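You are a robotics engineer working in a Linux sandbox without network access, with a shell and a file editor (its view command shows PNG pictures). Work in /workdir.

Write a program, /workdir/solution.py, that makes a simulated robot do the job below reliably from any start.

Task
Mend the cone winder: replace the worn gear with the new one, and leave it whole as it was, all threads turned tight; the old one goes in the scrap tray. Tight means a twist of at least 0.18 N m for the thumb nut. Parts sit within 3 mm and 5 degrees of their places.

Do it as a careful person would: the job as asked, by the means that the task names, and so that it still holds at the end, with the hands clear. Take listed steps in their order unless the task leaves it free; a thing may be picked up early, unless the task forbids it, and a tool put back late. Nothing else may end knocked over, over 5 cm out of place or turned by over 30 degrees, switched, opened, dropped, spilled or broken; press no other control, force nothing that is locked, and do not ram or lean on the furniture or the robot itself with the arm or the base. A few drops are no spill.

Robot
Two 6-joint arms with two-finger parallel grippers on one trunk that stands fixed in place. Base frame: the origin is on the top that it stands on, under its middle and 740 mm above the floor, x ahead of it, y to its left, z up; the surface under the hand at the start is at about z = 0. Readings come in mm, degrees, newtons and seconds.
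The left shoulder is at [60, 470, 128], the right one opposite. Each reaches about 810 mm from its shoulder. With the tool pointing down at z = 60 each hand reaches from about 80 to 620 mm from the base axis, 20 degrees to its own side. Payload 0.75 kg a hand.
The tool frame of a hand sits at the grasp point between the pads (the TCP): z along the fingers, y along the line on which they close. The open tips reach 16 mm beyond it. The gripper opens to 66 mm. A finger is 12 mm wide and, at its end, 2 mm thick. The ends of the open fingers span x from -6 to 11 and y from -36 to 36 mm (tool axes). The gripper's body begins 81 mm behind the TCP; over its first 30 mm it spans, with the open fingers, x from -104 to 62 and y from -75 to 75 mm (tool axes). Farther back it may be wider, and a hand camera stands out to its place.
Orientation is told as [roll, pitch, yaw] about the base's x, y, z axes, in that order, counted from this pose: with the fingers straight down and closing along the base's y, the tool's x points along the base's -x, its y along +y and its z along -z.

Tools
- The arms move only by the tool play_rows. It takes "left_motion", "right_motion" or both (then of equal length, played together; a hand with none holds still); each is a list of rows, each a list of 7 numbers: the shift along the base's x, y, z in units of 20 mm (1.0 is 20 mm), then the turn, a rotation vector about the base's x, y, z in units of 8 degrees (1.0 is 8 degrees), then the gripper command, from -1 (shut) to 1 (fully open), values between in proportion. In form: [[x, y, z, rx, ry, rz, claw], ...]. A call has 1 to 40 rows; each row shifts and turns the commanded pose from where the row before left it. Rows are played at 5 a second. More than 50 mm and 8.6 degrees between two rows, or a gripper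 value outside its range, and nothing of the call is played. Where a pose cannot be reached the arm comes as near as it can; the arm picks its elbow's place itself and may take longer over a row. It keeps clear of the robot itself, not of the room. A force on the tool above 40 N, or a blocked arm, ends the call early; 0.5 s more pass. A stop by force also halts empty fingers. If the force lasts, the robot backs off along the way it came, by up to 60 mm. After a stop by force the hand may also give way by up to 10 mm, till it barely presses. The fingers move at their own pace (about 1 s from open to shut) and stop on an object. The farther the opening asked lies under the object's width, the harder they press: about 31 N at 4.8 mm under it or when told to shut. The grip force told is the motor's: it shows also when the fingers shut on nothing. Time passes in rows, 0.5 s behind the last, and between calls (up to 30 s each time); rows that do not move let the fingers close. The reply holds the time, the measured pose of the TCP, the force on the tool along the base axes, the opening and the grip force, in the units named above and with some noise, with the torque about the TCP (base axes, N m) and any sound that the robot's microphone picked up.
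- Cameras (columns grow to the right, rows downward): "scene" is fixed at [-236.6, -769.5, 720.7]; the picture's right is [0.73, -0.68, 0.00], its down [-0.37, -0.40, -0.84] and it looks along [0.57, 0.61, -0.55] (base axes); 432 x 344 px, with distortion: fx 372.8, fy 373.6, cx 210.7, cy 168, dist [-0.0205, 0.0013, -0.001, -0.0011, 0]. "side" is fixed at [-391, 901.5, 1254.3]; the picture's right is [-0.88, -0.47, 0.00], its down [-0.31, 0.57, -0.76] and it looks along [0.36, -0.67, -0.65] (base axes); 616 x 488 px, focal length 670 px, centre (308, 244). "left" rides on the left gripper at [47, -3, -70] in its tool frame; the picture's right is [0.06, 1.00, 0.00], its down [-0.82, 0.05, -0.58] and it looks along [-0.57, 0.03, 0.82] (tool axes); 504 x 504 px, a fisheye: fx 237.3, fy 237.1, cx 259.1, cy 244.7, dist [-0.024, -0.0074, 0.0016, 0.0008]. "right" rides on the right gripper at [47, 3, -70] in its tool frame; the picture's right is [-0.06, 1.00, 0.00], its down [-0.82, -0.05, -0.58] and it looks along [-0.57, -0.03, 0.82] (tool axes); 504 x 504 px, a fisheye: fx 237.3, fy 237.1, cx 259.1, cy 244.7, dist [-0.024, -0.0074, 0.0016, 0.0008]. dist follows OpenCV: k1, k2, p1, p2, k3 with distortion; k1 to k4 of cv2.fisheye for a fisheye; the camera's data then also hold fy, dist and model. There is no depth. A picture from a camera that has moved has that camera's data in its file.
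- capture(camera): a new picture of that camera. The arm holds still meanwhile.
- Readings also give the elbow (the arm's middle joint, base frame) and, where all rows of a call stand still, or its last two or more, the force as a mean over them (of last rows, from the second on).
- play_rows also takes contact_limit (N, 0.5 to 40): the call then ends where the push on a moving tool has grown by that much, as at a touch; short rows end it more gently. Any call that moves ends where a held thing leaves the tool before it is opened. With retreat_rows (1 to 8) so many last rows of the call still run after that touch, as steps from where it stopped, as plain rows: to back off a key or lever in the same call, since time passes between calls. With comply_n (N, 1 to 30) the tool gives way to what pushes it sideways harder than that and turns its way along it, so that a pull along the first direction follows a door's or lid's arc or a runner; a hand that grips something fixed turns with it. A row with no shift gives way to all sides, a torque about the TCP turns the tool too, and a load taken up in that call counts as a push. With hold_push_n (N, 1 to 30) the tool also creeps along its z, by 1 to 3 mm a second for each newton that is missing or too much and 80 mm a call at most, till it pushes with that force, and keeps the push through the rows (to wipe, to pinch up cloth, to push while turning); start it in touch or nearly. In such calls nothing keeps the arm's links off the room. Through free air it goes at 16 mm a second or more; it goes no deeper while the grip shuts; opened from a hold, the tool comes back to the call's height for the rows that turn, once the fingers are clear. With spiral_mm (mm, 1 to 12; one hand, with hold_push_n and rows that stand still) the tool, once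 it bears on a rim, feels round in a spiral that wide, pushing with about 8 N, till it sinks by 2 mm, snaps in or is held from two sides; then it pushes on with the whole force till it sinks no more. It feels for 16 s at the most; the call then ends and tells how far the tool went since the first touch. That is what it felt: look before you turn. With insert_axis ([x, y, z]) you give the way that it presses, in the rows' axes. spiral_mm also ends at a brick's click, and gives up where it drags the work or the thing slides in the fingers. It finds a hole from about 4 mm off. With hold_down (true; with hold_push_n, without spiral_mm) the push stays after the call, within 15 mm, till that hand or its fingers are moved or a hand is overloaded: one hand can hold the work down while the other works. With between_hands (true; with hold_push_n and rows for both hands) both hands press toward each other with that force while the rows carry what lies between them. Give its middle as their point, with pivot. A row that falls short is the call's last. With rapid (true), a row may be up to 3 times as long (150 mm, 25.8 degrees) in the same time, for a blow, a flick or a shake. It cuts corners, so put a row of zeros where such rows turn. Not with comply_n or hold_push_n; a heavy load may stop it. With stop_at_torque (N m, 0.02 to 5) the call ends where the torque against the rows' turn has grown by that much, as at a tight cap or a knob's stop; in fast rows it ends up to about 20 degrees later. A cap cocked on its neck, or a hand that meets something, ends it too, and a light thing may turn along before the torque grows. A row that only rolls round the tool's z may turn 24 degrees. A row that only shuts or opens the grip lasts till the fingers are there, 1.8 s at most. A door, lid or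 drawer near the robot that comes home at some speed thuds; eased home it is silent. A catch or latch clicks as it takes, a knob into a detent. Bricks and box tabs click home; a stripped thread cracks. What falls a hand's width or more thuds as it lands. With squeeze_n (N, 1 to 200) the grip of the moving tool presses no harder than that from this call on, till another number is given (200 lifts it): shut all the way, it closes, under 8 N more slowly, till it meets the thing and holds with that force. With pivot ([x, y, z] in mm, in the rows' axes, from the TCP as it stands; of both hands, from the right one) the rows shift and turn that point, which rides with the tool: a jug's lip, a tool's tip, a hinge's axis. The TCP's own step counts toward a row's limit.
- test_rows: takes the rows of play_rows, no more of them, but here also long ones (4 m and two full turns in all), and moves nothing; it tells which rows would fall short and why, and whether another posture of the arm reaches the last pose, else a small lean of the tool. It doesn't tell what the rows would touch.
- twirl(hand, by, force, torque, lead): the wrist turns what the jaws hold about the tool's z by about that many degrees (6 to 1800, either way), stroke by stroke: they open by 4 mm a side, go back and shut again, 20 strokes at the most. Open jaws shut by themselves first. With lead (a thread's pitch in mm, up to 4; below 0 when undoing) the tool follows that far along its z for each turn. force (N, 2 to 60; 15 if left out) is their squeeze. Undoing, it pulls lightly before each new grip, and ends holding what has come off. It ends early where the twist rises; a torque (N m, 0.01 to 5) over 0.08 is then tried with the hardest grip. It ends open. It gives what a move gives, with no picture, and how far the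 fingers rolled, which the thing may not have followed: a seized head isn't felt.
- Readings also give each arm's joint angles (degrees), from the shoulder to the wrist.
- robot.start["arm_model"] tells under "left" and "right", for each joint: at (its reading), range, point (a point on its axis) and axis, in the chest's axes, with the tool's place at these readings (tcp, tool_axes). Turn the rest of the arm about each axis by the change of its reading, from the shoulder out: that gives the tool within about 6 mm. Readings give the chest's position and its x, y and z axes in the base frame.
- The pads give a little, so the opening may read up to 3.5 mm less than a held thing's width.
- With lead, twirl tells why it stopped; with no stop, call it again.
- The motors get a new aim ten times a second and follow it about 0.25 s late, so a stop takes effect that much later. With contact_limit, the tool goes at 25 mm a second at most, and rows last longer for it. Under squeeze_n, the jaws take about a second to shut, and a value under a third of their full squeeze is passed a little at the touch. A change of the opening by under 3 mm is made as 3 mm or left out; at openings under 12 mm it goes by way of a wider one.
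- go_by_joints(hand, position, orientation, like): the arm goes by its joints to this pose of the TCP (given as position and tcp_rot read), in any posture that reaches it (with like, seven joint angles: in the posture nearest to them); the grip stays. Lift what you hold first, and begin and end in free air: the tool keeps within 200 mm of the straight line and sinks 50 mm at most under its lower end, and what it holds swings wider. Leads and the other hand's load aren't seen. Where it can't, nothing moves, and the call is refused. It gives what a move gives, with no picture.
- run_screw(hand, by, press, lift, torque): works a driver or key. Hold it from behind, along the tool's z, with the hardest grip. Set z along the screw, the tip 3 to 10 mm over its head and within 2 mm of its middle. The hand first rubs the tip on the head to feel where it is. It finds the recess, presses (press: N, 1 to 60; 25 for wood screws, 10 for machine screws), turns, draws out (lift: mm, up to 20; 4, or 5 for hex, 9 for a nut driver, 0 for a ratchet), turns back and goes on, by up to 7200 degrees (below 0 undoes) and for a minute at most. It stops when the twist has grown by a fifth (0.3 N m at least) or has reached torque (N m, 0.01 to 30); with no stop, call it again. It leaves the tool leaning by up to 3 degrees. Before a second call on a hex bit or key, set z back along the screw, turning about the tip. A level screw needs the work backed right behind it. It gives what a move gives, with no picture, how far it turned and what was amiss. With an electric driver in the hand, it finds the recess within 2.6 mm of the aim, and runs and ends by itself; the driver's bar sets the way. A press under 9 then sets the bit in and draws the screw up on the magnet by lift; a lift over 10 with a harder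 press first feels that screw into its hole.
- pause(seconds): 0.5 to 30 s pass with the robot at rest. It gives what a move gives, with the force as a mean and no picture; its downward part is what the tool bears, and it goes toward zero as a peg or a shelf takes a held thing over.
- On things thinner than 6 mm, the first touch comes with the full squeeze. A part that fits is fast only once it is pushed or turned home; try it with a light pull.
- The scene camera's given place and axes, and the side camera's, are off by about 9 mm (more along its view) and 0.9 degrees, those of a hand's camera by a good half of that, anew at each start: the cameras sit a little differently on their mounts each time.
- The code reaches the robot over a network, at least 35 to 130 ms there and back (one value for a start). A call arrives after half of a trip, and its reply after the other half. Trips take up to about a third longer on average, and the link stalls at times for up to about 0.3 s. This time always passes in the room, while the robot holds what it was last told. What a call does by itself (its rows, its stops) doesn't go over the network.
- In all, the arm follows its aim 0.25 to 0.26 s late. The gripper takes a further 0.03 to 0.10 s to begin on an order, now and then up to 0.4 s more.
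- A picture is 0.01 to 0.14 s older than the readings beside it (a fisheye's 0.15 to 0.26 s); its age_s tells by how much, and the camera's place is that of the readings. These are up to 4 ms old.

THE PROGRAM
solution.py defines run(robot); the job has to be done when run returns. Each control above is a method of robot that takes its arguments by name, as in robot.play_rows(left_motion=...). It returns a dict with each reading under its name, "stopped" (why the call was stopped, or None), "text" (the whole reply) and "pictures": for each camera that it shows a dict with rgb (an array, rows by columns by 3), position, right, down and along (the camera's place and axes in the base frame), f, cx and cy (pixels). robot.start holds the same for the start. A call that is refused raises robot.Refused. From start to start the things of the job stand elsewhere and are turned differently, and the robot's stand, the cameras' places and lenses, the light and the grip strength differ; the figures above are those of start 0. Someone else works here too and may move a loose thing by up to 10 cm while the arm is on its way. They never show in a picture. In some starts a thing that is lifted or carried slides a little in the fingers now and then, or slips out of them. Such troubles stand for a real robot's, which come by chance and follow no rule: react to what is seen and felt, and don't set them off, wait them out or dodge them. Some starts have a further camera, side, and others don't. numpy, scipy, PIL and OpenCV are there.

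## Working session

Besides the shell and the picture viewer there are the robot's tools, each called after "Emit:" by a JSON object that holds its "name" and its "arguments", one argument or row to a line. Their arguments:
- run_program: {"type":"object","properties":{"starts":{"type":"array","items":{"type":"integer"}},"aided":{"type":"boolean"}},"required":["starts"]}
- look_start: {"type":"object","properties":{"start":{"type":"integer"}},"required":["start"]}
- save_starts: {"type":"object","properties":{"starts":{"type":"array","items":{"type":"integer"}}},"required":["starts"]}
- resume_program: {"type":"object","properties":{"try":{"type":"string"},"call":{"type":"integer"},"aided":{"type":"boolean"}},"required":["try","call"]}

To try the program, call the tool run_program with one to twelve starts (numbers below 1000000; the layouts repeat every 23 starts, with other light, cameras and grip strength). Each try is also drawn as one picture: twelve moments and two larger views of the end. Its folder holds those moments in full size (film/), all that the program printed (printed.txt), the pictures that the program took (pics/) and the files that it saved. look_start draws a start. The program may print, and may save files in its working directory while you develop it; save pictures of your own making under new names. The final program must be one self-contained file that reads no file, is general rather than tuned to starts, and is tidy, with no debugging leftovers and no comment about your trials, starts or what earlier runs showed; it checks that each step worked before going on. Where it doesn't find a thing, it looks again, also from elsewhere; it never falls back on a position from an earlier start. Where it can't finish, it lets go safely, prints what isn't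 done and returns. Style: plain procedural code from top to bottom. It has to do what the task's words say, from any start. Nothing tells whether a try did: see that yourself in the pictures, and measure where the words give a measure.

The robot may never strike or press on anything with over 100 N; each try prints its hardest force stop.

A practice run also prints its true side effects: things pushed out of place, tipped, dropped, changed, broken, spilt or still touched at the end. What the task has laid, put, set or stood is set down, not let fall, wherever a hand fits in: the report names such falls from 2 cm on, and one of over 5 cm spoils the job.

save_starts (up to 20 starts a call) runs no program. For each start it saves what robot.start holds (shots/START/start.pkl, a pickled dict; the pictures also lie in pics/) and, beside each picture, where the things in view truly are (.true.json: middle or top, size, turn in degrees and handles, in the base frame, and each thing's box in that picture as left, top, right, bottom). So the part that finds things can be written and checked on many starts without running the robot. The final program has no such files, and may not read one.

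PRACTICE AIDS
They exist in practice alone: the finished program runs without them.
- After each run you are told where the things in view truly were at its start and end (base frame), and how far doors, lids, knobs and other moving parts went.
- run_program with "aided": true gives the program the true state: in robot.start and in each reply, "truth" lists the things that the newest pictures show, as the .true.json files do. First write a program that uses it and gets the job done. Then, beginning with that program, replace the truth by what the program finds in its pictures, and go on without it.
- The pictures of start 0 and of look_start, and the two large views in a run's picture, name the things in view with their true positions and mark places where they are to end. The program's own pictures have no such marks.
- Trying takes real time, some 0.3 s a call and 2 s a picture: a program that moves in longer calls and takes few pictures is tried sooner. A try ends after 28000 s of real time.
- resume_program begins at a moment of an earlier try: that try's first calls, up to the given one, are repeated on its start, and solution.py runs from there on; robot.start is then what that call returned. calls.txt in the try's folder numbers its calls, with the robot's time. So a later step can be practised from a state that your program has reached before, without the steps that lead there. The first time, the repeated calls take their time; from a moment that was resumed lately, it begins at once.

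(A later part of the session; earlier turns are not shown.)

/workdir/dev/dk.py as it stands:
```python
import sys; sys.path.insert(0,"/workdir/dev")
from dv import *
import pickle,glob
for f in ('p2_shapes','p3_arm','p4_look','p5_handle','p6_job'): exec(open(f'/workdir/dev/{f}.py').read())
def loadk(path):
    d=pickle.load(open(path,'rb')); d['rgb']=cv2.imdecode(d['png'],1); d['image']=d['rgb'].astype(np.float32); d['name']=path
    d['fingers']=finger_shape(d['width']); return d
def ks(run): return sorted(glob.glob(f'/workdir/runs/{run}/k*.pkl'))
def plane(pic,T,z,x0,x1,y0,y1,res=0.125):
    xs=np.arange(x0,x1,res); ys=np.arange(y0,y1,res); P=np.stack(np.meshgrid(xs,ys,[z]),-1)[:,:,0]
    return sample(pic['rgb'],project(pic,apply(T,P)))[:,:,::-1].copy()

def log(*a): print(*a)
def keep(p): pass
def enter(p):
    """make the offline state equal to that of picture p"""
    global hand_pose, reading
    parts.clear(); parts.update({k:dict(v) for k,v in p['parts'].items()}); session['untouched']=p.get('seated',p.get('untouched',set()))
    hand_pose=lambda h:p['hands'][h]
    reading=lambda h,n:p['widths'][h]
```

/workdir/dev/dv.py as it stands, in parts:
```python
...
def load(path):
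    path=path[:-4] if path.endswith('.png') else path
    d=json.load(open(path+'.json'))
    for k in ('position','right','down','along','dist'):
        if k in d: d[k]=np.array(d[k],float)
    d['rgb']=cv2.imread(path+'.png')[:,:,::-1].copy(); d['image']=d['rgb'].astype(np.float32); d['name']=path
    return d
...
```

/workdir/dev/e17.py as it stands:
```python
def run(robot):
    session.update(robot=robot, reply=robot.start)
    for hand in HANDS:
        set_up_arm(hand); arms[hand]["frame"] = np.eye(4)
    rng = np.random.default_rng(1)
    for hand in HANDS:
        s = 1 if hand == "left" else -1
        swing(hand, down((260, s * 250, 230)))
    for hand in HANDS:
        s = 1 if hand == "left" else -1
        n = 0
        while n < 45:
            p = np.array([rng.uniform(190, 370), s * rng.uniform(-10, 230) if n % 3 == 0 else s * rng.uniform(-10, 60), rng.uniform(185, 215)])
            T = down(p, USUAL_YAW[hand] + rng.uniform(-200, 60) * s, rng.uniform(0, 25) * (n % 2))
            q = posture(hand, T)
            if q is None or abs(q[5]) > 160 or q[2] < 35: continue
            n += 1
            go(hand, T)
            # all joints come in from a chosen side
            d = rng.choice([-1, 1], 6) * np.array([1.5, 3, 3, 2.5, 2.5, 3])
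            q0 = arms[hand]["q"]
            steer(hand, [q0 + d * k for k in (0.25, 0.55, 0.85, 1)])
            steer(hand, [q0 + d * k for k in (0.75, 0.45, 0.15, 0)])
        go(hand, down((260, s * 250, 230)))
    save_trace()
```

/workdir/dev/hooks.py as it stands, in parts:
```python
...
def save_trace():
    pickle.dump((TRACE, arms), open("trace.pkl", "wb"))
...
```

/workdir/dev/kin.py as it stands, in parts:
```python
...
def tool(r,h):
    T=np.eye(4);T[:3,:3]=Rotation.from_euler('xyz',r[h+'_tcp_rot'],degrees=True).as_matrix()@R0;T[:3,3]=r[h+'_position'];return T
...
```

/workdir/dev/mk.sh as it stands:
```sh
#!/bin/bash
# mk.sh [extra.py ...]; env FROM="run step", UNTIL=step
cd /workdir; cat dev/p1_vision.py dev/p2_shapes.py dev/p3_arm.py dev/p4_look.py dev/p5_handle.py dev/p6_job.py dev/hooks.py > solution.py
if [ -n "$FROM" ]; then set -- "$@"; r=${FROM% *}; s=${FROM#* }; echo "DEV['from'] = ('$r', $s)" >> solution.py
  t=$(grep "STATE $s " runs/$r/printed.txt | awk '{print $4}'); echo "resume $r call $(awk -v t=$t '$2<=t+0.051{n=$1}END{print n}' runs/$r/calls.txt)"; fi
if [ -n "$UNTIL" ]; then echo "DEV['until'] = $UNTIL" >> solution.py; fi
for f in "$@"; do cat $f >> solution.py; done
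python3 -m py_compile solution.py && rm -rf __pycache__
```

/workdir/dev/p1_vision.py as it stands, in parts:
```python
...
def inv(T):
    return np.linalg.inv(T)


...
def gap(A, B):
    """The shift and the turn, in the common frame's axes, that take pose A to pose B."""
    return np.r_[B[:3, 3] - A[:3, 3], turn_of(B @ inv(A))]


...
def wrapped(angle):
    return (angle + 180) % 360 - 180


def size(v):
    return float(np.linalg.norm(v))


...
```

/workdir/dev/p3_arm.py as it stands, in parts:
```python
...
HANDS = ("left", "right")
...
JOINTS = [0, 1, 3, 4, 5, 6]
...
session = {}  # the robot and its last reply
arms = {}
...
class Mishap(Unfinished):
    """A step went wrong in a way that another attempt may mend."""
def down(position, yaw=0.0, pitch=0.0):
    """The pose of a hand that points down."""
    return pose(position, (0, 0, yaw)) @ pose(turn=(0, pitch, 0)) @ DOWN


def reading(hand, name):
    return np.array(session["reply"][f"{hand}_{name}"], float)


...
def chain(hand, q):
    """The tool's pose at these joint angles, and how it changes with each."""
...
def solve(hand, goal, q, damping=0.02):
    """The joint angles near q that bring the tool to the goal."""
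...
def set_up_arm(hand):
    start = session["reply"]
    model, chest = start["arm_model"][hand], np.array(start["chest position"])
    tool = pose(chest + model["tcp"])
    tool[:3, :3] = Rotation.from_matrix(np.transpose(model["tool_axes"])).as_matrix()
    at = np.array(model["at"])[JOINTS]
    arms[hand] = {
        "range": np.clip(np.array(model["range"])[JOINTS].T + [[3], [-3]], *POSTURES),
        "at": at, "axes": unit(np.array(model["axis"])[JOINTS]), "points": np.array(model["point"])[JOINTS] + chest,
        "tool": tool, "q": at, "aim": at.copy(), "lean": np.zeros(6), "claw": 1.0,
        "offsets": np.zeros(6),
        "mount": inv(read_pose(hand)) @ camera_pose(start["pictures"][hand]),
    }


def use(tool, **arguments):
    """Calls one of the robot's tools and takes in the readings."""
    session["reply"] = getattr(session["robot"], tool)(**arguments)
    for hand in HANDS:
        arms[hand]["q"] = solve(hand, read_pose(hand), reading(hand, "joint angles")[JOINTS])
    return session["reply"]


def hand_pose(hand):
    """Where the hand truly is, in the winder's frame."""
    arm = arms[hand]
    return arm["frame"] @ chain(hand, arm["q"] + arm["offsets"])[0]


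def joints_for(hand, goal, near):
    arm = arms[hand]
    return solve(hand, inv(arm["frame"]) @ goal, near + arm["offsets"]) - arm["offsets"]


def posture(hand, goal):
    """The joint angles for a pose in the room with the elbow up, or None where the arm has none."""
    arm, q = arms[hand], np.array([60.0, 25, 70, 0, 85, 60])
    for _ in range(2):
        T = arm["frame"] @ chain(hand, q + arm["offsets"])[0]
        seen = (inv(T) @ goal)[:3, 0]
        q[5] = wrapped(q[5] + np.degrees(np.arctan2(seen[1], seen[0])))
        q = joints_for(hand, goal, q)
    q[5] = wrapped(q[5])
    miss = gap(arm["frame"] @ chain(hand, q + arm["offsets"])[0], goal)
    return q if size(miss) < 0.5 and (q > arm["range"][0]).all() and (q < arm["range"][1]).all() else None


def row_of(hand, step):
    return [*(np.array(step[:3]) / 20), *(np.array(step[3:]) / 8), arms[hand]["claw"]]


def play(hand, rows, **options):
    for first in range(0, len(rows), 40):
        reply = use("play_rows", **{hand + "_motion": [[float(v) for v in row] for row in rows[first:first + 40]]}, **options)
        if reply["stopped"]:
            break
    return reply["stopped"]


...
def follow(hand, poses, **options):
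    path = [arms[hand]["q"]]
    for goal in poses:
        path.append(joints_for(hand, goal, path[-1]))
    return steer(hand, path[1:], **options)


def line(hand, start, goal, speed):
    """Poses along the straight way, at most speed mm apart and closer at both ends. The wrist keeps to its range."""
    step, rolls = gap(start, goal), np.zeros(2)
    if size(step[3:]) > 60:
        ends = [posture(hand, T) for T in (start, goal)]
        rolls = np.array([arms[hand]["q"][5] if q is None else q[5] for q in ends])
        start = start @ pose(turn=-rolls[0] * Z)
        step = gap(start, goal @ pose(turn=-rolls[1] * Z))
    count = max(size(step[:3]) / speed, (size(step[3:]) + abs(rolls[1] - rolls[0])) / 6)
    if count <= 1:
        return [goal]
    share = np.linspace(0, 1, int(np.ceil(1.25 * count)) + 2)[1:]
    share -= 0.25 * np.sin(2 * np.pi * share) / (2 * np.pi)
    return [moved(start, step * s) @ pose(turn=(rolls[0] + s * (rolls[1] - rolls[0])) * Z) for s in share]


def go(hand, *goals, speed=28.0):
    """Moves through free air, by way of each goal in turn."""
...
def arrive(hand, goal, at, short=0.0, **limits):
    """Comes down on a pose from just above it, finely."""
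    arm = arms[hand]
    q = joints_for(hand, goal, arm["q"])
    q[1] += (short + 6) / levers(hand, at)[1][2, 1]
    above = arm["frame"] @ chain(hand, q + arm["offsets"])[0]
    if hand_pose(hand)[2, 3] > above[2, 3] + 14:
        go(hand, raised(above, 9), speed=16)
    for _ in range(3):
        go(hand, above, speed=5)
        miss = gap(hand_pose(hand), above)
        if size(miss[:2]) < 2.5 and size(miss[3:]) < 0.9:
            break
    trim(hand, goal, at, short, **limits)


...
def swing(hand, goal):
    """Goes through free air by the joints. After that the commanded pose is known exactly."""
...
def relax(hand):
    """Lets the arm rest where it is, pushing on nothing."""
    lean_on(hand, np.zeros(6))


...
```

View /workdir/runs/029_start2/film.png

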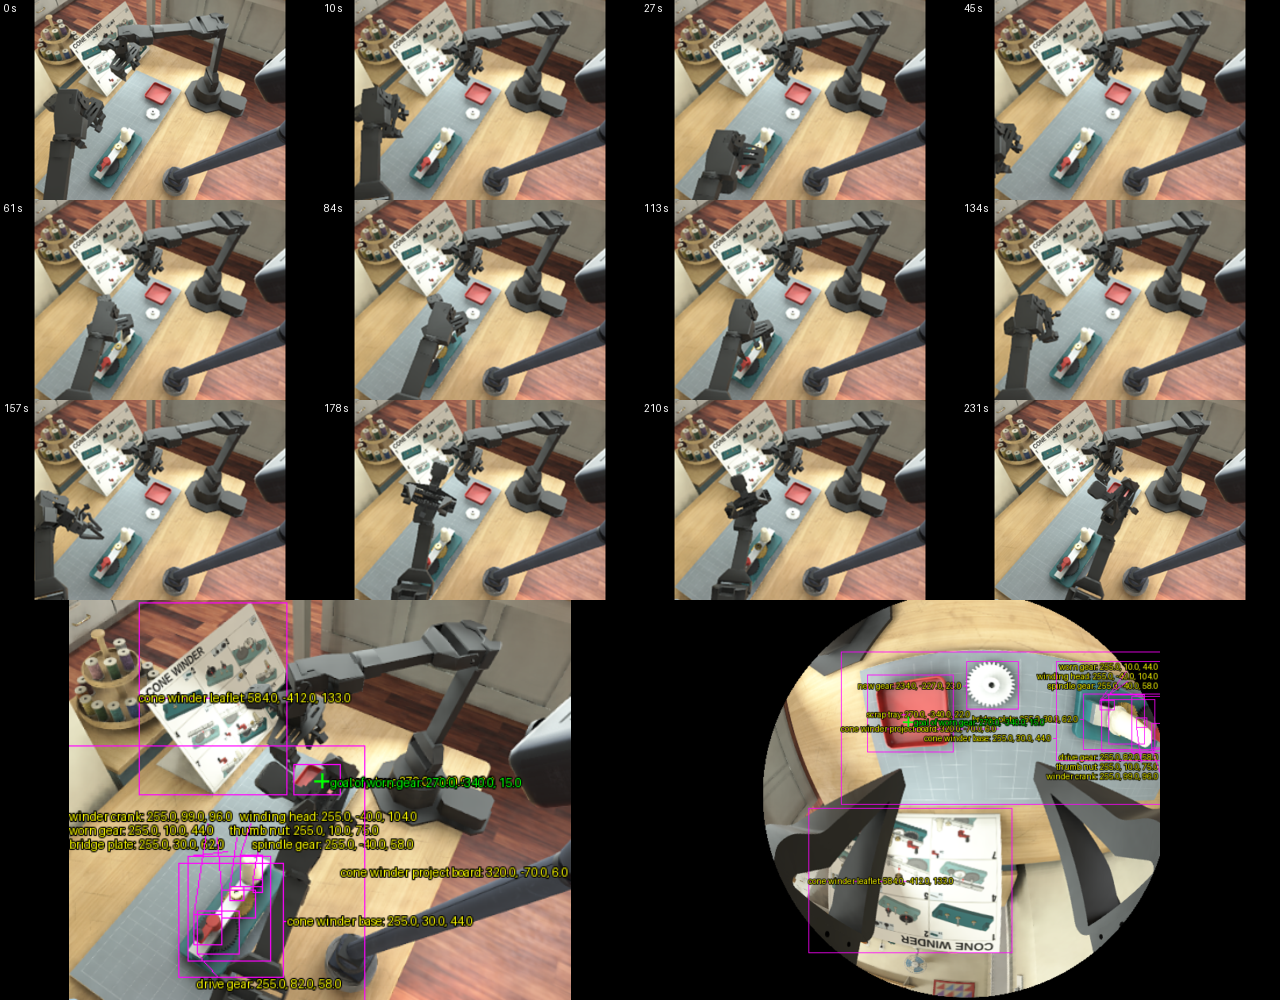

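```bash
cd /workdir; python3 - <<EOF
import pickle,numpy as np
np.set_printoptions(precision=2,suppress=True,linewidth=200)
T,A=pickle.load(open('/workdir/runs/029_start1/trace.pkl','rb'))
n=0
for i,t in enumerate(T[:-1]):
    h='left' if 'left_motion' in t['args'] or t['args'].get('hand')=='left' else 'right'
    ex=[l[:200] for l in t['reply']['text'].split('\n') if 'short' in l or 'reach' in l]
    if ex: print(i,t['reply']['clock'],h,len(t['args'].get(h+'_motion',[])),'q0',T[i-1]['q'][h],'q',t['q'][h],'lead',T[i+1]['aim'][h]-t['q'][h],ex); n+=1
    if n>6: break
print(A['left']['range'],A['right']['range'])
EOF
python3 -c "
import pickle
s=pickle.load(open('/workdir/shots/1/start.pkl','rb')); print(s['arm_model']['left']['range'])"
```

```text
14 26.8 left 40 q0 [ 63.21  -1.9   95.83   6.04  84.39 107.16] q [ 64.93   3.4   90.5    4.25  83.39 175.1 ] lead [ -1.61  -7.29   4.57   1.86   0.71 -68.26] ['left hand out of reach, approached as far as the arm can: row 17 (row 17: joint 6 at its end (1 is at the shoulder); short by 3.0 mm and 5.0 degrees)']
15 27.6 left 9 q0 [ 64.93   3.4   90.5    4.25  83.39 175.1 ] q [ 64.93   3.41  90.47   4.34  83.4  175.28] lead [  3.96  15.71 -20.09  -4.24   6.36 164.63] ['left hand out of reach, approached as far as the arm can: row 1 (row 1: joint 6 at its end (1 is at the shoulder); short by 2.0 mm and 4.0 degrees)']
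58 141.4 left 40 q0 [ 55.5   29.46  55.41   6.37  86.15 110.03] q [ 60.4   23.61  64.71  -0.73  77.63 175.36] lead [ -0.49  32.49 -61.63   1.87  27.88 100.35] ['left hand out of reach, approached as far as the arm can: row 16 (row 16: joint 6 at its end (1 is at the shoulder); short by 3.0 mm and 5.0 degrees)']
59 142.2 left 15 q0 [ 60.4   23.61  64.71  -0.73  77.63 175.36] q [ 60.38  23.61  64.85  -0.75  77.5  175.45] lead [  8.97  44.02 -82.82  -0.88  58.91 364.07] ['left hand out of reach, approached as far as the arm can: row 1 (row 1: joint 6 at its end (1 is at the shoulder); short by 3.0 mm and 4.0 degrees)']
60 142.9 left 4 q0 [ 60.38  23.61  64.85  -0.75  77.5  175.45] q [ 60.12  23.53  64.92  -0.75  77.7  175.37] lead [  7.74  41.1  -79.89  -2.62  61.2  367.14] ['left hand out of reach, approached as far as the arm can: row 1 (row 1: joint 6 at its end (1 is at the shoulder); short by 10.0 mm and 4.0 degrees)']
62 145.4 left 40 q0 [ 60.96  23.59  67.97  -1.82  72.09 173.75] q [ 61.03  23.59  67.35  -3.08  71.66 175.21] lead [  8.16  45.94 -86.22  -2.98  65.34 364.  ] ['left hand out of reach, approached as far as the arm can: row 2 (row 2: joint 6 at its end (1 is at the shoulder); short by 2.0 mm and 3.0 degrees)']
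63 146.2 left 6 q0 [ 61.03  23.59  67.35  -3.08  71.66 175.21] q [ 61.02  23.62  67.27  -3.08  71.72 175.2 ] lead [ -5.78  31.66 -69.82  -1.65  78.41 561.1 ] ['left hand out of reach, approached as far as the arm can: row 1 (row 1: joint 6 at its end (1 is at the shoulder); short by 2.0 mm and 4.0 degrees)']
[[ -90.  -90.   22.  -80.   10. -172.]
 [ 172.   67.  170.   80.  123.  172.]] [[ -90.  -90.   22.  -80.   10. -172.]
 [ 172.   67.  170.   80.  123.  172.]]
[[-175.0, 175.0], [-104.0, 70.0], [0.0, 0.0], [2.0, 178.0], [-175.0, 175.0], [-105.0, 126.0], [-175.0, 175.0]]
```

```bash
cd /workdir; python3 - <<'EOF'
import re
p='dev/p3_arm.py'; s=open(p).read()
s=s.replace('''        "offsets": np.zeros(6),
''','''        "offsets": np.zeros(6), "spin": np.sign(np.array(model["axis"][-1]) @ tool[:3, 2]),
''')
s=s.replace('''q[5] = wrapped(q[5] + np.degrees(np.arctan2(seen[1], seen[0])))''','''q[5] = wrapped(q[5] + arm["spin"] * np.degrees(np.arctan2(seen[1], seen[0])))''')
s=s.replace('''rolls = np.array([arms[hand]["q"][5] if q is None else q[5] for q in ends])''','''rolls = arms[hand]["spin"] * np.array([arms[hand]["q"][5] if q is None else q[5] for q in ends])''')
s=s.replace('''        if reply["stopped"]:
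            break
    return reply["stopped"]
''','''        if reply["stopped"] or "out of reach" in reply["text"]:
            return reply["stopped"] or "out of reach"
    return None
''')
s=s.replace('''        path.append(joints_for(hand, goal, path[-1]))
''','''        path.append(joints_for(hand, goal, path[-1]))
        if size(gap(pose_at(hand, path[-1]), goal)) > 2 or abs(path[-1][5]) > 174:
            raise Mishap(f"the way is out of the {hand} arm's reach")
''')
s=s.replace('''def hand_pose(hand):
    """Where the hand truly is, in the winder's frame."""
    arm = arms[hand]
    return arm["frame"] @ chain(hand, arm["q"] + arm["offsets"])[0]
''','''def pose_at(hand, q):
    """Where in the room the hand truly is when its joints read q."""
    return arms[hand]["frame"] @ chain(hand, q + arms[hand]["offsets"])[0]


def hand_pose(hand):
    return pose_at(hand, arms[hand]["q"])
''')
s=s.replace('''        T = arm["frame"] @ chain(hand, q + arm["offsets"])[0]
        seen = (inv(T) @ goal)[:3, 0]
''','''        seen = (inv(pose_at(hand, q)) @ goal)[:3, 0]
''')
s=s.replace('''gap(arm["frame"] @ chain(hand, q + arm["offsets"])[0], goal)''','''gap(pose_at(hand, q), goal)''')
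s=s.replace('''above = arm["frame"] @ chain(hand, q + arm["offsets"])[0]''','''above = pose_at(hand, q)''')
open(p,'w').write(s)
p='dev/e17.py'; s=open(p).read()
s=s.replace("def run(robot):","def run(robot):\n    try: run2(robot)\n    finally: save_trace()\ndef run2(robot):").replace("            go(hand, T)\n","            try: go(hand, T)\n            except Mishap as e: print(e); continue\n")
open(p,'w').write(s)
EOF
dev/mk.sh dev/e17.py
```

```text
(no output)
```

Emit:
{"name": "run_program", "arguments": {
  "starts": [0,2,9]
}}

```text
start 0: the program ran to its end; ended at 707 s after 278 calls; force stops 0; side effects: none; picture: runs/030_start0/film.png
truly, at the start (base frame, mm): drive gear middle [255.0, 82.0, 58.0], turned -90.0 degrees; spindle gear middle [255.0, -40.0, 58.0], turned -90.0 degrees; new gear middle [208.0, -172.0, 23.0], turned -121.0 degrees; bridge plate middle [255.0, 30.0, 62.0], turned -90.0 degrees; thumb nut middle [255.0, 10.0, 75.0], turned -90.0 degrees; winding head middle [255.0, -40.0, 104.0], turned -90.0 degrees; winder crank middle [255.0, 99.0, 96.0], turned -90.0 degrees; worn gear middle [255.0, 10.0, 44.0], turned -84.0 degrees; scrap tray top [270.0, -340.0, 15.0], turned -90.0 degrees; cone winder base middle [255.0, 30.0, 44.0], turned -90.0 degrees; cone winder project board middle [320.0, -70.0, 6.0], turned -90.0 degrees; scrap tray middle [270.0, -340.0, 22.0], turned -90.0 degrees; cone winder leaflet middle [574.0, -405.0, 133.0], turned -90.0 degrees; paper tape roll middle [650.0, 220.0, 8.0], turned -90.0 degrees; blue t-shirt middle [422.0, 421.0, 34.0], its own corners (two of the hem, then the upper outer ends) [[422.0, 352.0, 2.0], [422.0, 409.0, 1.0], [516.0, 450.0, 1.0], [340.0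, 362.0, 5.0]], the middle of its top edge [427.0, 512.0, 2.0], 21% lying open; ribbon reel middle [640.0, 315.0, 11.0], turned -20.0 degrees
truly, at the end (base frame, mm): drive gear middle [255.0, 82.0, 58.0], turned -90.0 degrees; spindle gear middle [255.0, -40.0, 58.0], turned -90.0 degrees; new gear middle [208.0, -172.0, 23.0], turned -121.0 degrees; bridge plate middle [255.0, 30.0, 62.0], turned -90.0 degrees; thumb nut middle [255.0, 10.0, 75.0], turned -90.0 degrees; winding head middle [255.0, -40.0, 104.0], turned -90.0 degrees; winder crank middle [255.0, 99.0, 96.0], turned -90.0 degrees; worn gear middle [255.0, 10.0, 44.0], turned -84.0 degrees; scrap tray top [270.0, -340.0, 15.0], turned -90.0 degrees; scrap tray middle [270.0, -340.0, 22.0], turned -90.0 degrees; cone winder project board middle [320.0, -70.0, 6.0], turned -90.0 degrees; blue t-shirt middle [422.0, 421.0, 34.0], its own corners (two of the hem, then the upper outer ends) [[422.0, 352.0, 2.0], [422.0, 409.0, 1.0], [516.0, 450.0, 1.0], [340.0, 362.0, 5.0]], the middle of its top edge [427.0, 512.0, 2.0], 21% lying open; cone winder base middle [255.0, 30.0, 44.0], turned -90.0 degrees; cone winder leaflet middle [574.0, -405.0, 133.0], turned -90.0 degrees; ribbon reel middle [640.0, 315.0, 11.0], turned -20.0 degrees; paper tape roll middle [650.0, 220.0, 8.0], turned -90.0 degrees

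start 2: the program ran to its end; ended at 688 s after 278 calls; force stops 0; side effects: none; picture: runs/030_start2/film.png
truly, at the start (base frame, mm): drive gear middle [255.0, 82.0, 58.0], turned -90.0 degrees; spindle gear middle [255.0, -40.0, 58.0], turned -90.0 degrees; new gear middle [234.0, -227.0, 23.0], turned 104.0 degrees; bridge plate middle [255.0, 30.0, 62.0], turned -90.0 degrees; thumb nut middle [255.0, 10.0, 75.0], turned -90.0 degrees; winding head middle [255.0, -40.0, 104.0], turned -90.0 degrees; winder crank middle [255.0, 99.0, 96.0], turned -90.0 degrees; worn gear middle [255.0, 10.0, 44.0], turned -84.0 degrees; scrap tray top [270.0, -340.0, 15.0], turned -90.0 degrees; scrap tray middle [270.0, -340.0, 22.0], turned -90.0 degrees; cone winder base middle [255.0, 30.0, 44.0], turned -90.0 degrees; cone winder project board middle [320.0, -70.0, 6.0], turned -90.0 degrees; cone winder leaflet middle [584.0, -412.0, 133.0], turned -90.0 degrees; blue t-shirt middle [422.0, 421.0, 34.0], its own corners (two of the hem, then the upper outer ends) [[422.0, 352.0, 2.0], [422.0, 409.0, 1.0], [516.0, 450.0, 1.0], [340.0, 362.0, 5.0]], the middle of its top edge [427.0, 512.0, 2.0], 21% lying open
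truly, at the end (base frame, mm): drive gear middle [255.0, 82.0, 58.0], turned -90.0 degrees; spindle gear middle [255.0, -40.0, 58.0], turned -90.0 degrees; new gear middle [234.0, -227.0, 23.0], turned 104.0 degrees; bridge plate middle [255.0, 30.0, 62.0], turned -90.0 degrees; thumb nut middle [255.0, 10.0, 75.0], turned -90.0 degrees; winding head middle [255.0, -40.0, 104.0], turned -90.0 degrees; winder crank middle [255.0, 99.0, 96.0], turned -90.0 degrees; worn gear middle [255.0, 10.0, 44.0], turned -84.0 degrees; scrap tray top [270.0, -340.0, 15.0], turned -90.0 degrees; scrap tray middle [270.0, -340.0, 22.0], turned -90.0 degrees; cone winder project board middle [320.0, -70.0, 6.0], turned -90.0 degrees; cone winder base middle [255.0, 30.0, 44.0], turned -90.0 degrees; blue t-shirt middle [422.0, 421.0, 34.0], its own corners (two of the hem, then the upper outer ends) [[422.0, 352.0, 2.0], [422.0, 409.0, 1.0], [516.0, 450.0, 1.0], [340.0, 362.0, 5.0]], the middle of its top edge [427.0, 512.0, 2.0], 21% lying open; cone winder leaflet middle [584.0, -412.0, 133.0], turned -90.0 degrees; ribbon reel middle [640.0, 315.0, 11.0], turned -20.0 degrees

start 9: the program ran to its end; ended at 705 s after 278 calls; force stops 0; side effects: none; picture: runs/030_start9/film.png
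truly, at the start (base frame, mm): drive gear middle [205.0, 132.0, 58.0], turned -90.0 degrees; spindle gear middle [205.0, 10.0, 58.0], turned -90.0 degrees; new gear middle [138.0, -124.0, 23.0], turned 19.0 degrees; bridge plate middle [205.0, 80.0, 62.0], turned -90.0 degrees; thumb nut middle [205.0, 60.0, 75.0], turned -90.0 degrees; winding head middle [205.0, 10.0, 104.0], turned -90.0 degrees; winder crank middle [205.0, 149.0, 96.0], turned -90.0 degrees; worn gear middle [205.0, 60.0, 44.0], turned -84.0 degrees; scrap tray top [220.0, -290.0, 15.0], turned -90.0 degrees; cone winder project board middle [270.0, -20.0, 6.0], turned -90.0 degrees; cone winder base middle [205.0, 80.0, 44.0], turned -90.0 degrees; scrap tray middle [220.0, -290.0, 22.0], turned -90.0 degrees; cone winder leaflet middle [531.0, -393.0, 133.0], turned -89.0 degrees; blue t-shirt middle [372.0, 471.0, 34.0], its own corners (two of the hem, then the upper outer ends) [[372.0, 402.0, 2.0], [372.0, 459.0, 1.0], [466.0, 500.0, 1.0], [290.0, 412.0, 5.0]], the middle of its top edge [377.0, 562.0, 2.0], 21% lying open; paper tape roll middle [600.0, 270.0, 8.0], turned -90.0 degrees; ribbon reel middle [590.0, 365.0, 11.0], turned -20.0 degrees
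truly, at the end (base frame, mm): drive gear middle [205.0, 132.0, 58.0], turned -90.0 degrees; spindle gear middle [205.0, 10.0, 58.0], turned -90.0 degrees; new gear middle [138.0, -124.0, 23.0], turned 19.0 degrees; bridge plate middle [205.0, 80.0, 62.0], turned -90.0 degrees; thumb nut middle [205.0, 60.0, 75.0], turned -90.0 degrees; winding head middle [205.0, 10.0, 104.0], turned -90.0 degrees; winder crank middle [205.0, 149.0, 96.0], turned -90.0 degrees; worn gear middle [205.0, 60.0, 44.0], turned -84.0 degrees; scrap tray top [220.0, -290.0, 15.0], turned -90.0 degrees; scrap tray middle [220.0, -290.0, 22.0], turned -90.0 degrees; cone winder base middle [205.0, 80.0, 44.0], turned -90.0 degrees; blue t-shirt middle [372.0, 471.0, 34.0], its own corners (two of the hem, then the upper outer ends) [[372.0, 402.0, 2.0], [372.0, 459.0, 1.0], [466.0, 500.0, 1.0], [290.0, 412.0, 5.0]], the middle of its top edge [377.0, 562.0, 2.0], 21% lying open; cone winder project board middle [270.0, -20.0, 6.0], turned -90.0 degrees; cone winder leaflet middle [531.0, -393.0, 133.0], turned -89.0 degrees; paper tape roll middle [600.0, 270.0, 8.0], turned -90.0 degrees; ribbon reel middle [590.0, 365.0, 11.0], turned -20.0 degrees
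```

```bash
cd /workdir; cat runs/030_start*/printed.txt | head; cat > dev/sag.py <<'EOF'
import sys; sys.path.insert(0,'/workdir/dev')
from dk import *
def feats(h,q):
    Tt,J=chain(h,q); ax=J[3:].T
    return [[np.degrees(J[:3,j])@-Z/100,*[ax[j]@np.cross(Tt[:3,k],-Z) for k in range(3)]] for j in range(6)]
for r in sys.argv[1:]:
  T,A=pickle.load(open(f'/workdir/runs/{r}/trace.pkl','rb')); arms.update(A)
  for h in HANDS:
    D=[]
    for i in range(1,len(T)-1):
        t=T[i]; m=t['args'].get(h+'_motion')
        if m is None or len(m)!=4: continue
        aim=T[i+1]['aim'][h]; q=t['q'][h]
        D.append((aim-q,np.sign(aim-t['aim'][h]),feats(h,q),q,aim))
    lead=np.array([d[0] for d in D]); sg=np.array([d[1] for d in D]); Fe=np.array([d[2] for d in D]); Q=np.array([d[3] for d in D])
    print(r,h,len(D))
    for j in range(6):
        y=lead[:,j]; out=[]
        for name,F in (('c',np.c_[sg[:,j],np.ones(len(y))]),('g',np.c_[sg[:,j],np.ones(len(y)),Fe[:,j]]),('gf',np.c_[sg[:,j],np.ones(len(y)),Fe[:,j],sg[:,j]*(Fe[:,j,0]-Fe[:,j,0].mean())])):
            c=np.linalg.solve(F.T@F+2e-2*np.eye(F.shape[1]),F.T@y); e=y-F@c
            out.append(f"{c} sd {e.std():.2f}")
        print(' ',j,' | '.join(out[:1]+out[2:]), f'lever {Fe[:,j,0].mean():.1f}')
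EOF
python3 dev/sag.py 030_start0 030_start2 030_start9
```

```text
030_start0 left 92
  0 [ 0.19 -0.04] sd 0.12 | [ 0.19 -0.04  0.    0.    0.    0.    0.  ] sd 0.12 lever 0.0
  1 [ 1.21 -1.53] sd 0.29 | [ 1.22 -0.1  -0.32 -0.07 -0.09  0.24  0.18] sd 0.21 lever 4.6
  2 [ 0.47 -0.2 ] sd 0.38 | [ 0.49  0.27 -0.15  0.01  0.02  0.88 -0.15] sd 0.37 lever 2.9
  3 [ 0.17 -0.02] sd 0.14 | [ 0.16 -0.08 -0.15 -0.03  0.05 -0.07 -0.08] sd 0.13 lever -0.1
  4 [ 0.2  -0.02] sd 0.29 | [ 0.18  0.04 -0.32  0.07  0.09 -0.16  0.1 ] sd 0.27 lever -0.0
  5 [ 0.22 -0.  ] sd 0.18 | [ 0.22 -0.03  0.   -0.53 -0.24  0.   -0.01] sd 0.18 lever -0.0
030_start0 right 90
  0 [0.18 0.01] sd 0.12 | [0.18 0.01 0.   0.   0.   0.   0.  ] sd 0.12 lever 0.0
  1 [ 1.01 -1.23] sd 0.27 | [ 1.01  0.   -0.27  0.01  0.03  0.12  0.18] sd 0.22 lever 4.6
  2 [ 0.5  -0.58] sd 0.41 | [ 0.53 -2.01  0.48 -0.06 -0.06  0.03 -0.15] sd 0.38 lever 3.0
  3 [0.16 0.01] sd 0.14 | [ 0.14 -0.01 -0.28  0.08 -0.03 -0.14 -0.11] sd 0.12 lever -0.1
  4 [0.22 0.15] sd 0.27 | [ 0.2   0.16 -0.35  0.08  0.04 -0.18  0.09] sd 0.25 lever 0.0
  5 [0.23 0.1 ] sd 0.22 | [ 0.23  0.06  0.   -0.2   0.3   0.    0.01] sd 0.21 lever 0.0
030_start2 left 92
  0 [0.16 0.13] sd 0.16 | [0.16 0.13 0.   0.   0.   0.   0.  ] sd 0.16 lever 0.0
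  1 [ 1.12 -1.36] sd 0.37 | [ 1.14 -0.01 -0.3  -0.07 -0.07  1.02  0.18] sd 0.30 lever 4.6
  2 [ 0.39 -0.16] sd 0.61 | [ 0.36  0.96 -0.32  0.17  0.22 -0.26  0.17] sd 0.59 lever 2.9
  3 [0.18 0.04] sd 0.16 | [ 0.18 -0.02 -0.12 -0.02  0.13 -0.06 -0.13] sd 0.13 lever -0.1
  4 [ 0.22 -0.22] sd 0.40 | [ 0.22 -0.31  0.01 -0.09 -0.12  0.01 -0.08] sd 0.40 lever -0.0
  5 [0.25 0.22] sd 0.24 | [ 0.25  0.21  0.   -0.95 -0.1   0.   -0.01] sd 0.23 lever 0.0
030_start2 right 90
  0 [ 0.16 -0.03] sd 0.16 | [ 0.16 -0.03  0.    0.    0.    0.    0.  ] sd 0.16 lever 0.0
  1 [ 1.08 -1.32] sd 0.34 | [ 1.08  0.53 -0.39  0.05 -0.09  0.12  0.16] sd 0.25 lever 4.6
  2 [ 0.35 -0.54] sd 0.43 | [ 0.36  0.68 -0.43 -0.02  0.12  1.04  0.03] sd 0.42 lever 3.0
  3 [0.17 0.02] sd 0.16 | [ 0.17 -0.01 -0.11 -0.02 -0.1  -0.05  0.06] sd 0.14 lever -0.1
  4 [0.28 0.15] sd 0.28 | [ 0.27  0.22 -0.13  0.01 -0.13 -0.06  0.05] sd 0.27 lever 0.0
  5 [0.19 0.06] sd 0.20 | [ 0.19  0.01  0.   -0.47  0.51  0.   -0.  ] sd 0.18 lever 0.0
030_start9 left 92
  0 [ 0.13 -0.02] sd 0.14 | [ 0.13 -0.02  0.    0.    0.    0.    0.  ] sd 0.14 lever 0.0
  1 [ 1.22 -1.4 ] sd 0.37 | [ 1.24 -0.05 -0.34 -0.13 -0.34  1.05  0.19] sd 0.26 lever 4.6
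  2 [ 0.33 -0.18] sd 0.55 | [ 0.3   2.99 -0.93  0.29  0.6   0.89 -0.13] sd 0.49 lever 2.9
  3 [ 0.16 -0.  ] sd 0.15 | [ 0.15 -0.01 -0.09 -0.01 -0.09 -0.05  0.01] sd 0.14 lever -0.1
  4 [ 0.16 -0.07] sd 0.34 | [ 0.16 -0.29  0.07 -0.1  -0.34  0.04  0.04] sd 0.31 lever -0.0
  5 [0.25 0.07] sd 0.18 | [ 0.25  0.07  0.    0.49  0.01 -0.   -0.  ] sd 0.18 lever -0.0
030_start9 right 90
  0 [0.14 0.02] sd 0.14 | [0.14 0.02 0.   0.   0.   0.   0.  ] sd 0.14 lever 0.0
  1 [ 1.09 -1.17] sd 0.30 | [ 1.1  -0.03 -0.24 -0.02 -0.08  0.28  0.15] sd 0.25 lever 4.6
  2 [ 0.57 -0.82] sd 0.46 | [ 0.58 -2.86  0.68  0.06  0.02 -0.93 -0.3 ] sd 0.44 lever 3.0
  3 [0.19 0.07] sd 0.18 | [ 0.19  0.03 -0.17  0.03 -0.19 -0.08 -0.12] sd 0.11 lever -0.1
  4 [0.29 0.25] sd 0.28 | [ 0.28  0.31 -0.08 -0.02 -0.14 -0.04 -0.  ] sd 0.27 lever 0.0
  5 [0.17 0.16] sd 0.23 | [ 0.17  0.09  0.   -0.35  0.68  0.   -0.  ] sd 0.21 lever -0.0
```

```bash
cd /workdir; cat > /tmp/s2.py <<'EOF'
import sys; sys.path.insert(0,'/workdir/dev')
from dk import *
r=sys.argv[1]; h=sys.argv[2]
T,A=pickle.load(open(f'/workdir/runs/{r}/trace.pkl','rb')); arms.update(A)
D=[]
for i in range(1,len(T)-1):
    t=T[i]; m=t['args'].get(h+'_motion')
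    if m is None or len(m)!=4: continue
    aim=T[i+1]['aim'][h]; q=t['q'][h]
    D.append((aim-q,np.sign(aim-t['aim'][h]),q,np.array(t['reply'][h+'_joint angles'])[JOINTS]-q,t['reply']['clock']-T[i-1]['reply']['clock']))
lead=np.array([d[0] for d in D]); sg=np.array([d[1] for d in D]); Q=np.array([d[2] for d in D])
E=np.zeros_like(lead)
for j in range(6):
    F=np.c_[sg[:,j],np.ones(len(D))]; E[:,j]=lead[:,j]-F@np.linalg.lstsq(F,lead[:,j],rcond=None)[0]
print('corr between joints');print(np.corrcoef(E.T))
print('pair corr',[round(np.corrcoef(E[0::2,j],E[1::2,j])[0,1],2) for j in range(6)])
print('lag2 corr',[round(np.corrcoef(E[:-2,j],E[2:,j])[0,1],2) for j in range(6)])
for j in range(6):
    F=np.c_[sg,np.ones(len(D))]; c=np.linalg.lstsq(F,lead[:,j],rcond=None)[0]; print(j,'on all signs',c,(lead[:,j]-F@c).std().round(2))
for k in range(0,24): print(Q[k],sg[k],lead[k],D[k][3])
EOF
python3 /tmp/s2.py 030_start2 left
```

```text
corr between joints
[[ 1.    0.1  -0.11 -0.57  0.02  0.85]
 [ 0.1   1.   -0.75  0.09  0.64  0.1 ]
 [-0.11 -0.75  1.   -0.05 -0.92 -0.14]
 [-0.57  0.09 -0.05  1.    0.07 -0.43]
 [ 0.02  0.64 -0.92  0.07  1.    0.06]
 [ 0.85  0.1  -0.14 -0.43  0.06  1.  ]]
pair corr [np.float64(0.38), np.float64(0.43), np.float64(0.5), np.float64(0.07), np.float64(0.49), np.float64(0.3)]
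lag2 corr [np.float64(0.16), np.float64(0.12), np.float64(0.18), np.float64(0.01), np.float64(0.31), np.float64(0.06)]
0 on all signs [ 0.15 -0.03 -0.01 -0.   -0.02 -0.    0.13] 0.16
1 on all signs [-0.03  1.11  0.01 -0.01  0.02 -0.01 -1.36] 0.37
2 on all signs [ 0.06 -0.06  0.41 -0.03 -0.   -0.04 -0.16] 0.6
3 on all signs [0.02 0.03 0.02 0.18 0.02 0.01 0.04] 0.15
4 on all signs [-0.04  0.03  0.03  0.01  0.2   0.01 -0.22] 0.4
5 on all signs [-0.02 -0.04 -0.01 -0.01  0.    0.24  0.22] 0.23
[ 55.59   1.11 100.65   2.3   86.21  84.14] [ 1.  1.  1.  1.  1. -1.] [-0.21 -0.13  0.56  0.35 -0.04 -0.69] [ 0.01 -0.01 -0.05  0.   -0.01 -0.04]
[53.87 -2.11 97.93  0.06 83.88 86.62] [-1. -1. -1. -1. -1.  1.] [-0.39 -1.89 -0.48 -0.02 -0.33 -0.11] [ 0.03  0.01 -0.03  0.04  0.12  0.08]
[ 52.08  34.15  37.39   9.46 101.84  85.76] [ 1. -1. -1.  1. -1.  1.] [ 0.14 -2.77 -0.72  0.34 -0.27  0.36] [ 0.02 -0.05  0.11  0.04 -0.04 -0.06]
[ 50.58  35.95  41.89   7.02 103.33  82.77] [-1.  1.  1. -1.  1. -1.] [-0.07 -0.05 -0.9  -0.01  0.63  0.13] [ 0.02  0.05 -0.19 -0.02  0.07  0.13]
[ 69.29  18.38  66.95   2.67  96.91 117.28] [-1. -1.  1.  1.  1. -1.] [-0.05 -2.54  0.37  0.25  0.05 -0.04] [ 0.01  0.02 -0.05  0.03  0.09  0.02]
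[ 70.86  20.7   64.57   0.58  94.05 120.36] [ 1.  1. -1. -1. -1.  1.] [ 0.12  0.05 -1.19 -0.24  0.19  0.16] [-0.06 -0.   -0.07  0.02  0.05 -0.06]
[ 61.82   1.21  98.8    8.5   86.43 109.92] [-1.  1.  1.  1.  1.  1.] [-0.3  -0.21  0.01  0.29  0.3  -0.04] [-0.02 -0.01 -0.   -0.    0.07 -0.02]
[ 63.1   -2.19  95.67   6.09  84.34 106.89] [ 1. -1. -1. -1. -1. -1.] [ 0.2  -1.85 -0.7  -0.01 -0.29 -0.26] [-0.   -0.01  0.03 -0.09  0.06  0.11]
[ 70.17  22.44  73.88   2.45  87.39 -23.19] [ 1.  1.  1.  1. -1. -1.] [ 0.12 -0.2   0.25  0.31 -0.2  -0.24] [ 0.03 -0.04  0.02  0.05  0.01 -0.01]
[ 68.95  20.01  70.54   0.09  90.07 -20.1 ] [-1. -1. -1. -1.  1.  1.] [-0.37 -2.6  -0.4  -0.02 -0.11  0.06] [-0.05 -0.01 -0.04  0.01  0.03 -0.1 ]
[ 65.52  15.95  69.28  11.41  75.8  141.92] [ 1. -1. -1. -1.  1.  1.] [ 0.5  -2.32 -1.04 -0.5   0.02  0.81] [-0.02 -0.05 -0.08 -0.01  0.   -0.02]
[ 64.24  18.78  71.98  13.6   73.14 139.34] [-1.  1.  1.  1. -1. -1.] [ 0.14 -0.24  0.02 -0.12 -0.06  0.21] [ 0.06  0.02 -0.08 -0.1   0.06  0.06]
[43.72 -0.28 96.66  2.22 85.78 54.96] [ 1. -1.  1.  1.  1. -1.] [ 0.21 -2.27  0.74  0.23 -0.03 -0.26] [-0.02 -0.12  0.04 -0.02  0.02 -0.06]
[42.09  2.77 94.02  0.18 83.58 57.42] [-1.  1. -1. -1. -1.  1.] [ 0.12 -0.5  -0.34 -0.39 -0.53  0.59] [ 0.11 -0.07 -0.02  0.02  0.02  0.08]
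[ 69.87  31.49  45.93   7.29 109.04  25.1 ] [ 1. -1. -1.  1.  1. -1.] [ 0.16 -3.23  0.32  0.13 -0.39 -0.32] [ 0.03  0.01 -0.03 -0.09  0.06  0.1 ]
[ 68.47  33.89  49.17   4.74 106.76  27.86] [-1.  1.  1. -1. -1.  1.] [-0.22 -0.96  1.13 -0.01 -0.84  0.18] [ 0.03  0.01 -0.07 -0.04  0.04  0.04]
[69.38 28.79 56.96  0.15 95.02 26.44] [ 1. -1.  1. -1. -1. -1.] [ 0.14 -3.33  1.54 -0.19 -1.27 -0.29] [ 0.02  0.01 -0.06 -0.05  0.08 -0.04]
[67.86 30.23 61.84 -2.63 91.42 23.36] [-1.  1.  1. -1. -1. -1.] [-0.09  0.13 -0.34  0.1  -0.18 -0.15] [ 0.04 -0.03 -0.04  0.03  0.08 -0.06]
[69.24 28.28 58.4   0.15 94.09 26.  ] [ 1. -1. -1.  1.  1.  1.] [ 0.29 -2.27 -1.46  0.12  0.24  0.54] [-0.04 -0.08  0.    0.05  0.01  0.  ]
[48.09  5.96 96.32 18.64 81.25 83.67] [ 1.  1.  1. -1. -1. -1.] [ 0.05 -0.13  0.04 -0.05 -0.28 -0.16] [ 0.01 -0.06 -0.02  0.06  0.05  0.03]
[46.69  2.98 93.19 20.82 83.26 86.63] [-1. -1. -1.  1.  1.  1.] [-0.31 -2.03 -0.9   0.36  0.39  0.18] [ 0.01 -0.08  0.01 -0.02 -0.06 -0.03]
[68.67 31.21 50.4   2.62 96.7  34.17] [ 1. -1.  1.  1. -1.  1.] [ 0.26 -2.81  0.55  0.28 -0.63  0.18] [ 0.03 -0.01 -0.1  -0.02  0.1   0.03]
[67.25 33.32 48.05  0.49 98.28 31.37] [-1.  1. -1. -1.  1. -1.] [-0.07 -0.22 -0.82 -0.19  0.2  -0.21] [ 0.05 -0.12  0.15  0.01 -0.08  0.03]
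[50.17 30.64 54.24 25.17 95.61 92.19] [ 1.  1. -1.  1.  1. -1.] [ 0.26 -0.23 -0.75  0.35  0.06  0.  ] [ 0.03 -0.04  0.06  0.03 -0.01  0.01]
```

```bash
cd /workdir; cat > /tmp/s3.py <<'EOF'
import sys; sys.path.insert(0,'/workdir/dev')
from dk import *
for r,h in (('030_start2','left'),('030_start2','right'),('030_start0','left'),('030_start0','right'),('030_start9','left'),('030_start9','right')):
    T,A=pickle.load(open(f'/workdir/runs/{r}/trace.pkl','rb')); arms.update(A)
    D=[]
    for i in range(1,len(T)-1):
        t=T[i]; m=t['args'].get(h+'_motion')
        if m is None or len(m)!=4: continue
        aim=T[i+1]['aim'][h]; q=t['q'][h]
        D.append((aim-q,np.sign(aim-t['aim'][h]),q,np.array(m)[:,:6].sum(0)*np.r_[20,20,20,8,8,8],t['reply']['clock']))
    lead=np.array([d[0] for d in D]); sg=np.array([d[1] for d in D]); Q=np.array([d[2] for d in D]); S=np.array([d[3] for d in D])
    E=np.zeros_like(lead); Js=np.array([chain(h,q)[1] for q in Q]); lev=-np.degrees(Js[:,2,1])/100
    for j in range(6):
        F=np.c_[sg[:,j],np.ones(len(D))] if j!=1 else np.c_[sg[:,j],np.ones(len(D)),lev,lev*sg[:,j]]
        E[:,j]=lead[:,j]-F@np.linalg.lstsq(F,lead[:,j],rcond=None)[0]
    C=-np.einsum('nij,nj->ni',Js,E)
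    print(r,h,'cart sd',C.std(0),'pair',[round(float(np.corrcoef(C[0::2,j],C[1::2,j])[0,1]),2) for j in range(3)],'lag2',[round(float(np.corrcoef(C[1:-1:2,j],C[2::2,j])[0,1]),2) for j in range(3)],'with step',[round(float(np.corrcoef(C[:,j],S[:,j])[0,1]),2) for j in range(3)], 'abs',[round(float(np.corrcoef(abs(C[:,j]),np.linalg.norm(S[:,:3],axis=1))[0,1]),2) for j in range(3)])
    if r=='030_start2' and h=='left':
        for k in range(30): print(D[k][4],S[k,:3].round(),C[k])
EOF
python3 /tmp/s3.py
```

```text
030_start2 left cart sd [0.88 1.12 1.54 0.18 0.15 0.12] pair [0.33, 0.47, 0.44] lag2 [0.18, 0.29, 0.3] with step [-0.1, -0.03, 0.1] abs [-0.04, 0.35, -0.05]
6.4 [-28.   9. -36.] [-1.27 -2.42  1.62 -0.11 -0.34  0.13]
7.8 [28. -4. 48.] [-1.11 -1.5   0.85 -0.15 -0.24  0.21]
11.6 [-17. -18.  62.] [-0.66 -0.79 -1.01  0.08 -0.05  0.02]
13.0 [ 16.  21. -66.] [-0.44  0.63 -3.77  0.27  0.09 -0.09]
16.7 [-4. 23.  8.] [ 0.25 -0.79 -0.45 -0.03 -0.04 -0.  ]
18.1 [  6. -29. -18.] [-1.69 -0.37 -1.04 -0.29  0.01  0.14]
21.5 [ -6.  13. -44.] [-1.19 -0.63 -1.55  0.11 -0.09  0.26]
22.9 [  7. -16.  49.] [-0.27  0.24  0.08 -0.05 -0.16  0.14]
30.9 [-21.  -5. -44.] [-0.68 -1.17  0.25 -0.23 -0.19  0.04]
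32.3 [22.  7. 59.] [-2.07 -1.08 -0.42  0.15 -0.07  0.07]
42.2 [-9.  3. 44.] [-0.17  1.96  0.17 -0.05  0.25 -0.14]
43.6 [ 10.  -5. -62.] [ 0.73 -0.37 -0.43 -0.33  0.14  0.04]
50.5 [-32.   2.   3.] [ 1.35 -1.92  0.81 -0.11 -0.13  0.15]
52.0 [ 36.  -6. -11.] [ 0.72 -0.53 -1.04 -0.05  0.32  0.06]
56.8 [-23.   2.  57.] [-0.65 -2.01 -1.45  0.22  0.13  0.09]
58.2 [ 25.   1. -60.] [-0.46 -2.08 -1.57  0.28 -0.08  0.07]
59.6 [ 8. -7. 19.] [-0.7  -2.23  0.73  0.2   0.13  0.11]
60.9 [ 23.   6. -57.] [-0.25  1.31  0.5   0.01 -0.26  0.03]
62.3 [-23.  -9.  61.] [-1.16  2.15 -1.79  0.28  0.22 -0.08]
68.5 [ -2.  -1. -51.] [-1.34 -0.36 -0.77  0.1  -0.05 -0.09]
69.9 [ 4. -1. 56.] [-1.27 -0.58 -1.57  0.12 -0.09  0.12]
75.7 [-24.  -1.  24.] [ 0.05 -0.34  0.63  0.02 -0.04  0.26]
77.1 [ 26.   2. -23.] [-0.53 -0.08 -0.88 -0.    0.06  0.13]
83.3 [-14. -19. -19.] [-0.17  0.41 -0.97  0.16 -0.02 -0.02]
84.6 [14. 19. 17.] [-0.21  0.31 -1.86 -0.12 -0.02 -0.06]
88.2 [-29.  11.   8.] [-0.92 -0.11  0.45 -0.3  -0.17  0.13]
89.6 [ 34. -15. -20.] [-0.03 -0.72 -1.42  0.07  0.16  0.12]
94.3 [-27.  18.  25.] [ 0.71 -0.71 -3.9   0.31 -0.17 -0.01]
95.7 [ 31. -17. -24.] [-0.15 -0.68 -0.97 -0.11 -0.21  0.11]
99.4 [  0.  18. -44.] [-0.44 -0.17 -1.92 -0.06 -0.11  0.1 ]
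030_start2 right cart sd [1.17 0.83 1.11 0.19 0.15 0.15] pair [0.54, 0.26, -0.02] lag2 [0.51, 0.12, -0.09] with step [0.03, -0.05, 0.08] abs [0.25, 0.23, -0.11]
030_start0 left cart sd [0.75 0.8  1.37 0.14 0.15 0.14] pair [0.2, 0.37, 0.45] lag2 [0.28, 0.21, 0.25] with step [0.13, -0.1, 0.14] abs [0.18, -0.13, 0.12]
030_start0 right cart sd [0.88 0.84 1.22 0.14 0.14 0.14] pair [0.32, 0.31, 0.37] lag2 [0.35, 0.22, 0.16] with step [0.08, -0.12, 0.06] abs [0.11, 0.18, 0.11]
030_start9 left cart sd [0.91 0.99 1.42 0.18 0.18 0.14] pair [0.21, 0.42, 0.06] lag2 [0.56, 0.18, 0.22] with step [-0.04, -0.17, 0.32] abs [0.09, -0.12, 0.33]
030_start9 right cart sd [1.05 0.9  1.26 0.2  0.16 0.15] pair [0.6, 0.38, 0.33] lag2 [0.41, 0.15, 0.21] with step [0.12, 0.23, -0.09] abs [0.19, 0.15, 0.19]
```

```bash
cd /workdir; cat > dev/e18.py <<'EOF'
def run(robot):
    session.update(robot=robot, reply=robot.start)
    for hand in HANDS:
        set_up_arm(hand); arms[hand]["frame"] = np.eye(4)
    swing("left", down((260, 250, 230)))
    h = "right"
    swing(h, down((300, -30, 200), -85)); go(h, down((300, -10, 180), -85)); relax(h)
    def series(tag, fn, n=14):
        P = []
        for k in range(n):
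            fn(k); P.append(np.r_[hand_pose(h)[:3, 3], reading(h, "force"), arms[h]["q"]])
        P = np.array(P); print(tag, "pos sd", P[:, :3].std(0), "F sd", P[:, 3:6].std(0), "q sd", P[:, 6:].std(0)); print("   y", P[:, 1] - P[:, 1].mean()); print("   Fy", P[:, 4])
    series("pause", lambda k: use("pause", seconds=0.6))
    series("zero1", lambda k: play(h, [row_of(h, np.zeros(6))]))
    series("zero3", lambda k: play(h, [row_of(h, np.zeros(6))] * 3))
    series("tiny1", lambda k: play(h, [row_of(h, np.r_[0.01 * (-1) ** k, np.zeros(5)])]))
    series("tiny3", lambda k: play(h, [row_of(h, np.r_[0.01 * (-1) ** k, np.zeros(5)])] * 3))
    series("z0.5", lambda k: play(h, [row_of(h, np.r_[0, 0, 0.5, np.zeros(3)]), row_of(h, np.r_[0, 0, -0.5, np.zeros(3)])]))
    series("z0.5+0", lambda k: play(h, [row_of(h, np.r_[0, 0, 0.5, np.zeros(3)]), row_of(h, np.r_[0, 0, -0.5, np.zeros(3)])] + [row_of(h, np.zeros(6))] * 3))
    series("roll", lambda k: play(h, [row_of(h, np.r_[np.zeros(5), 3]), row_of(h, np.r_[np.zeros(5), -3])]))
    series("other", lambda k: play("left", [row_of("left", np.r_[5, np.zeros(5)]), row_of("left", np.r_[-5, np.zeros(5)])]))
    series("limit", lambda k: play(h, [row_of(h, np.r_[0, 0, 0.5, np.zeros(3)]), row_of(h, np.r_[0, 0, -0.5, np.zeros(3)])], contact_limit=35))
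EOF
dev/mk.sh dev/e18.py
```

```text
(no output)
```

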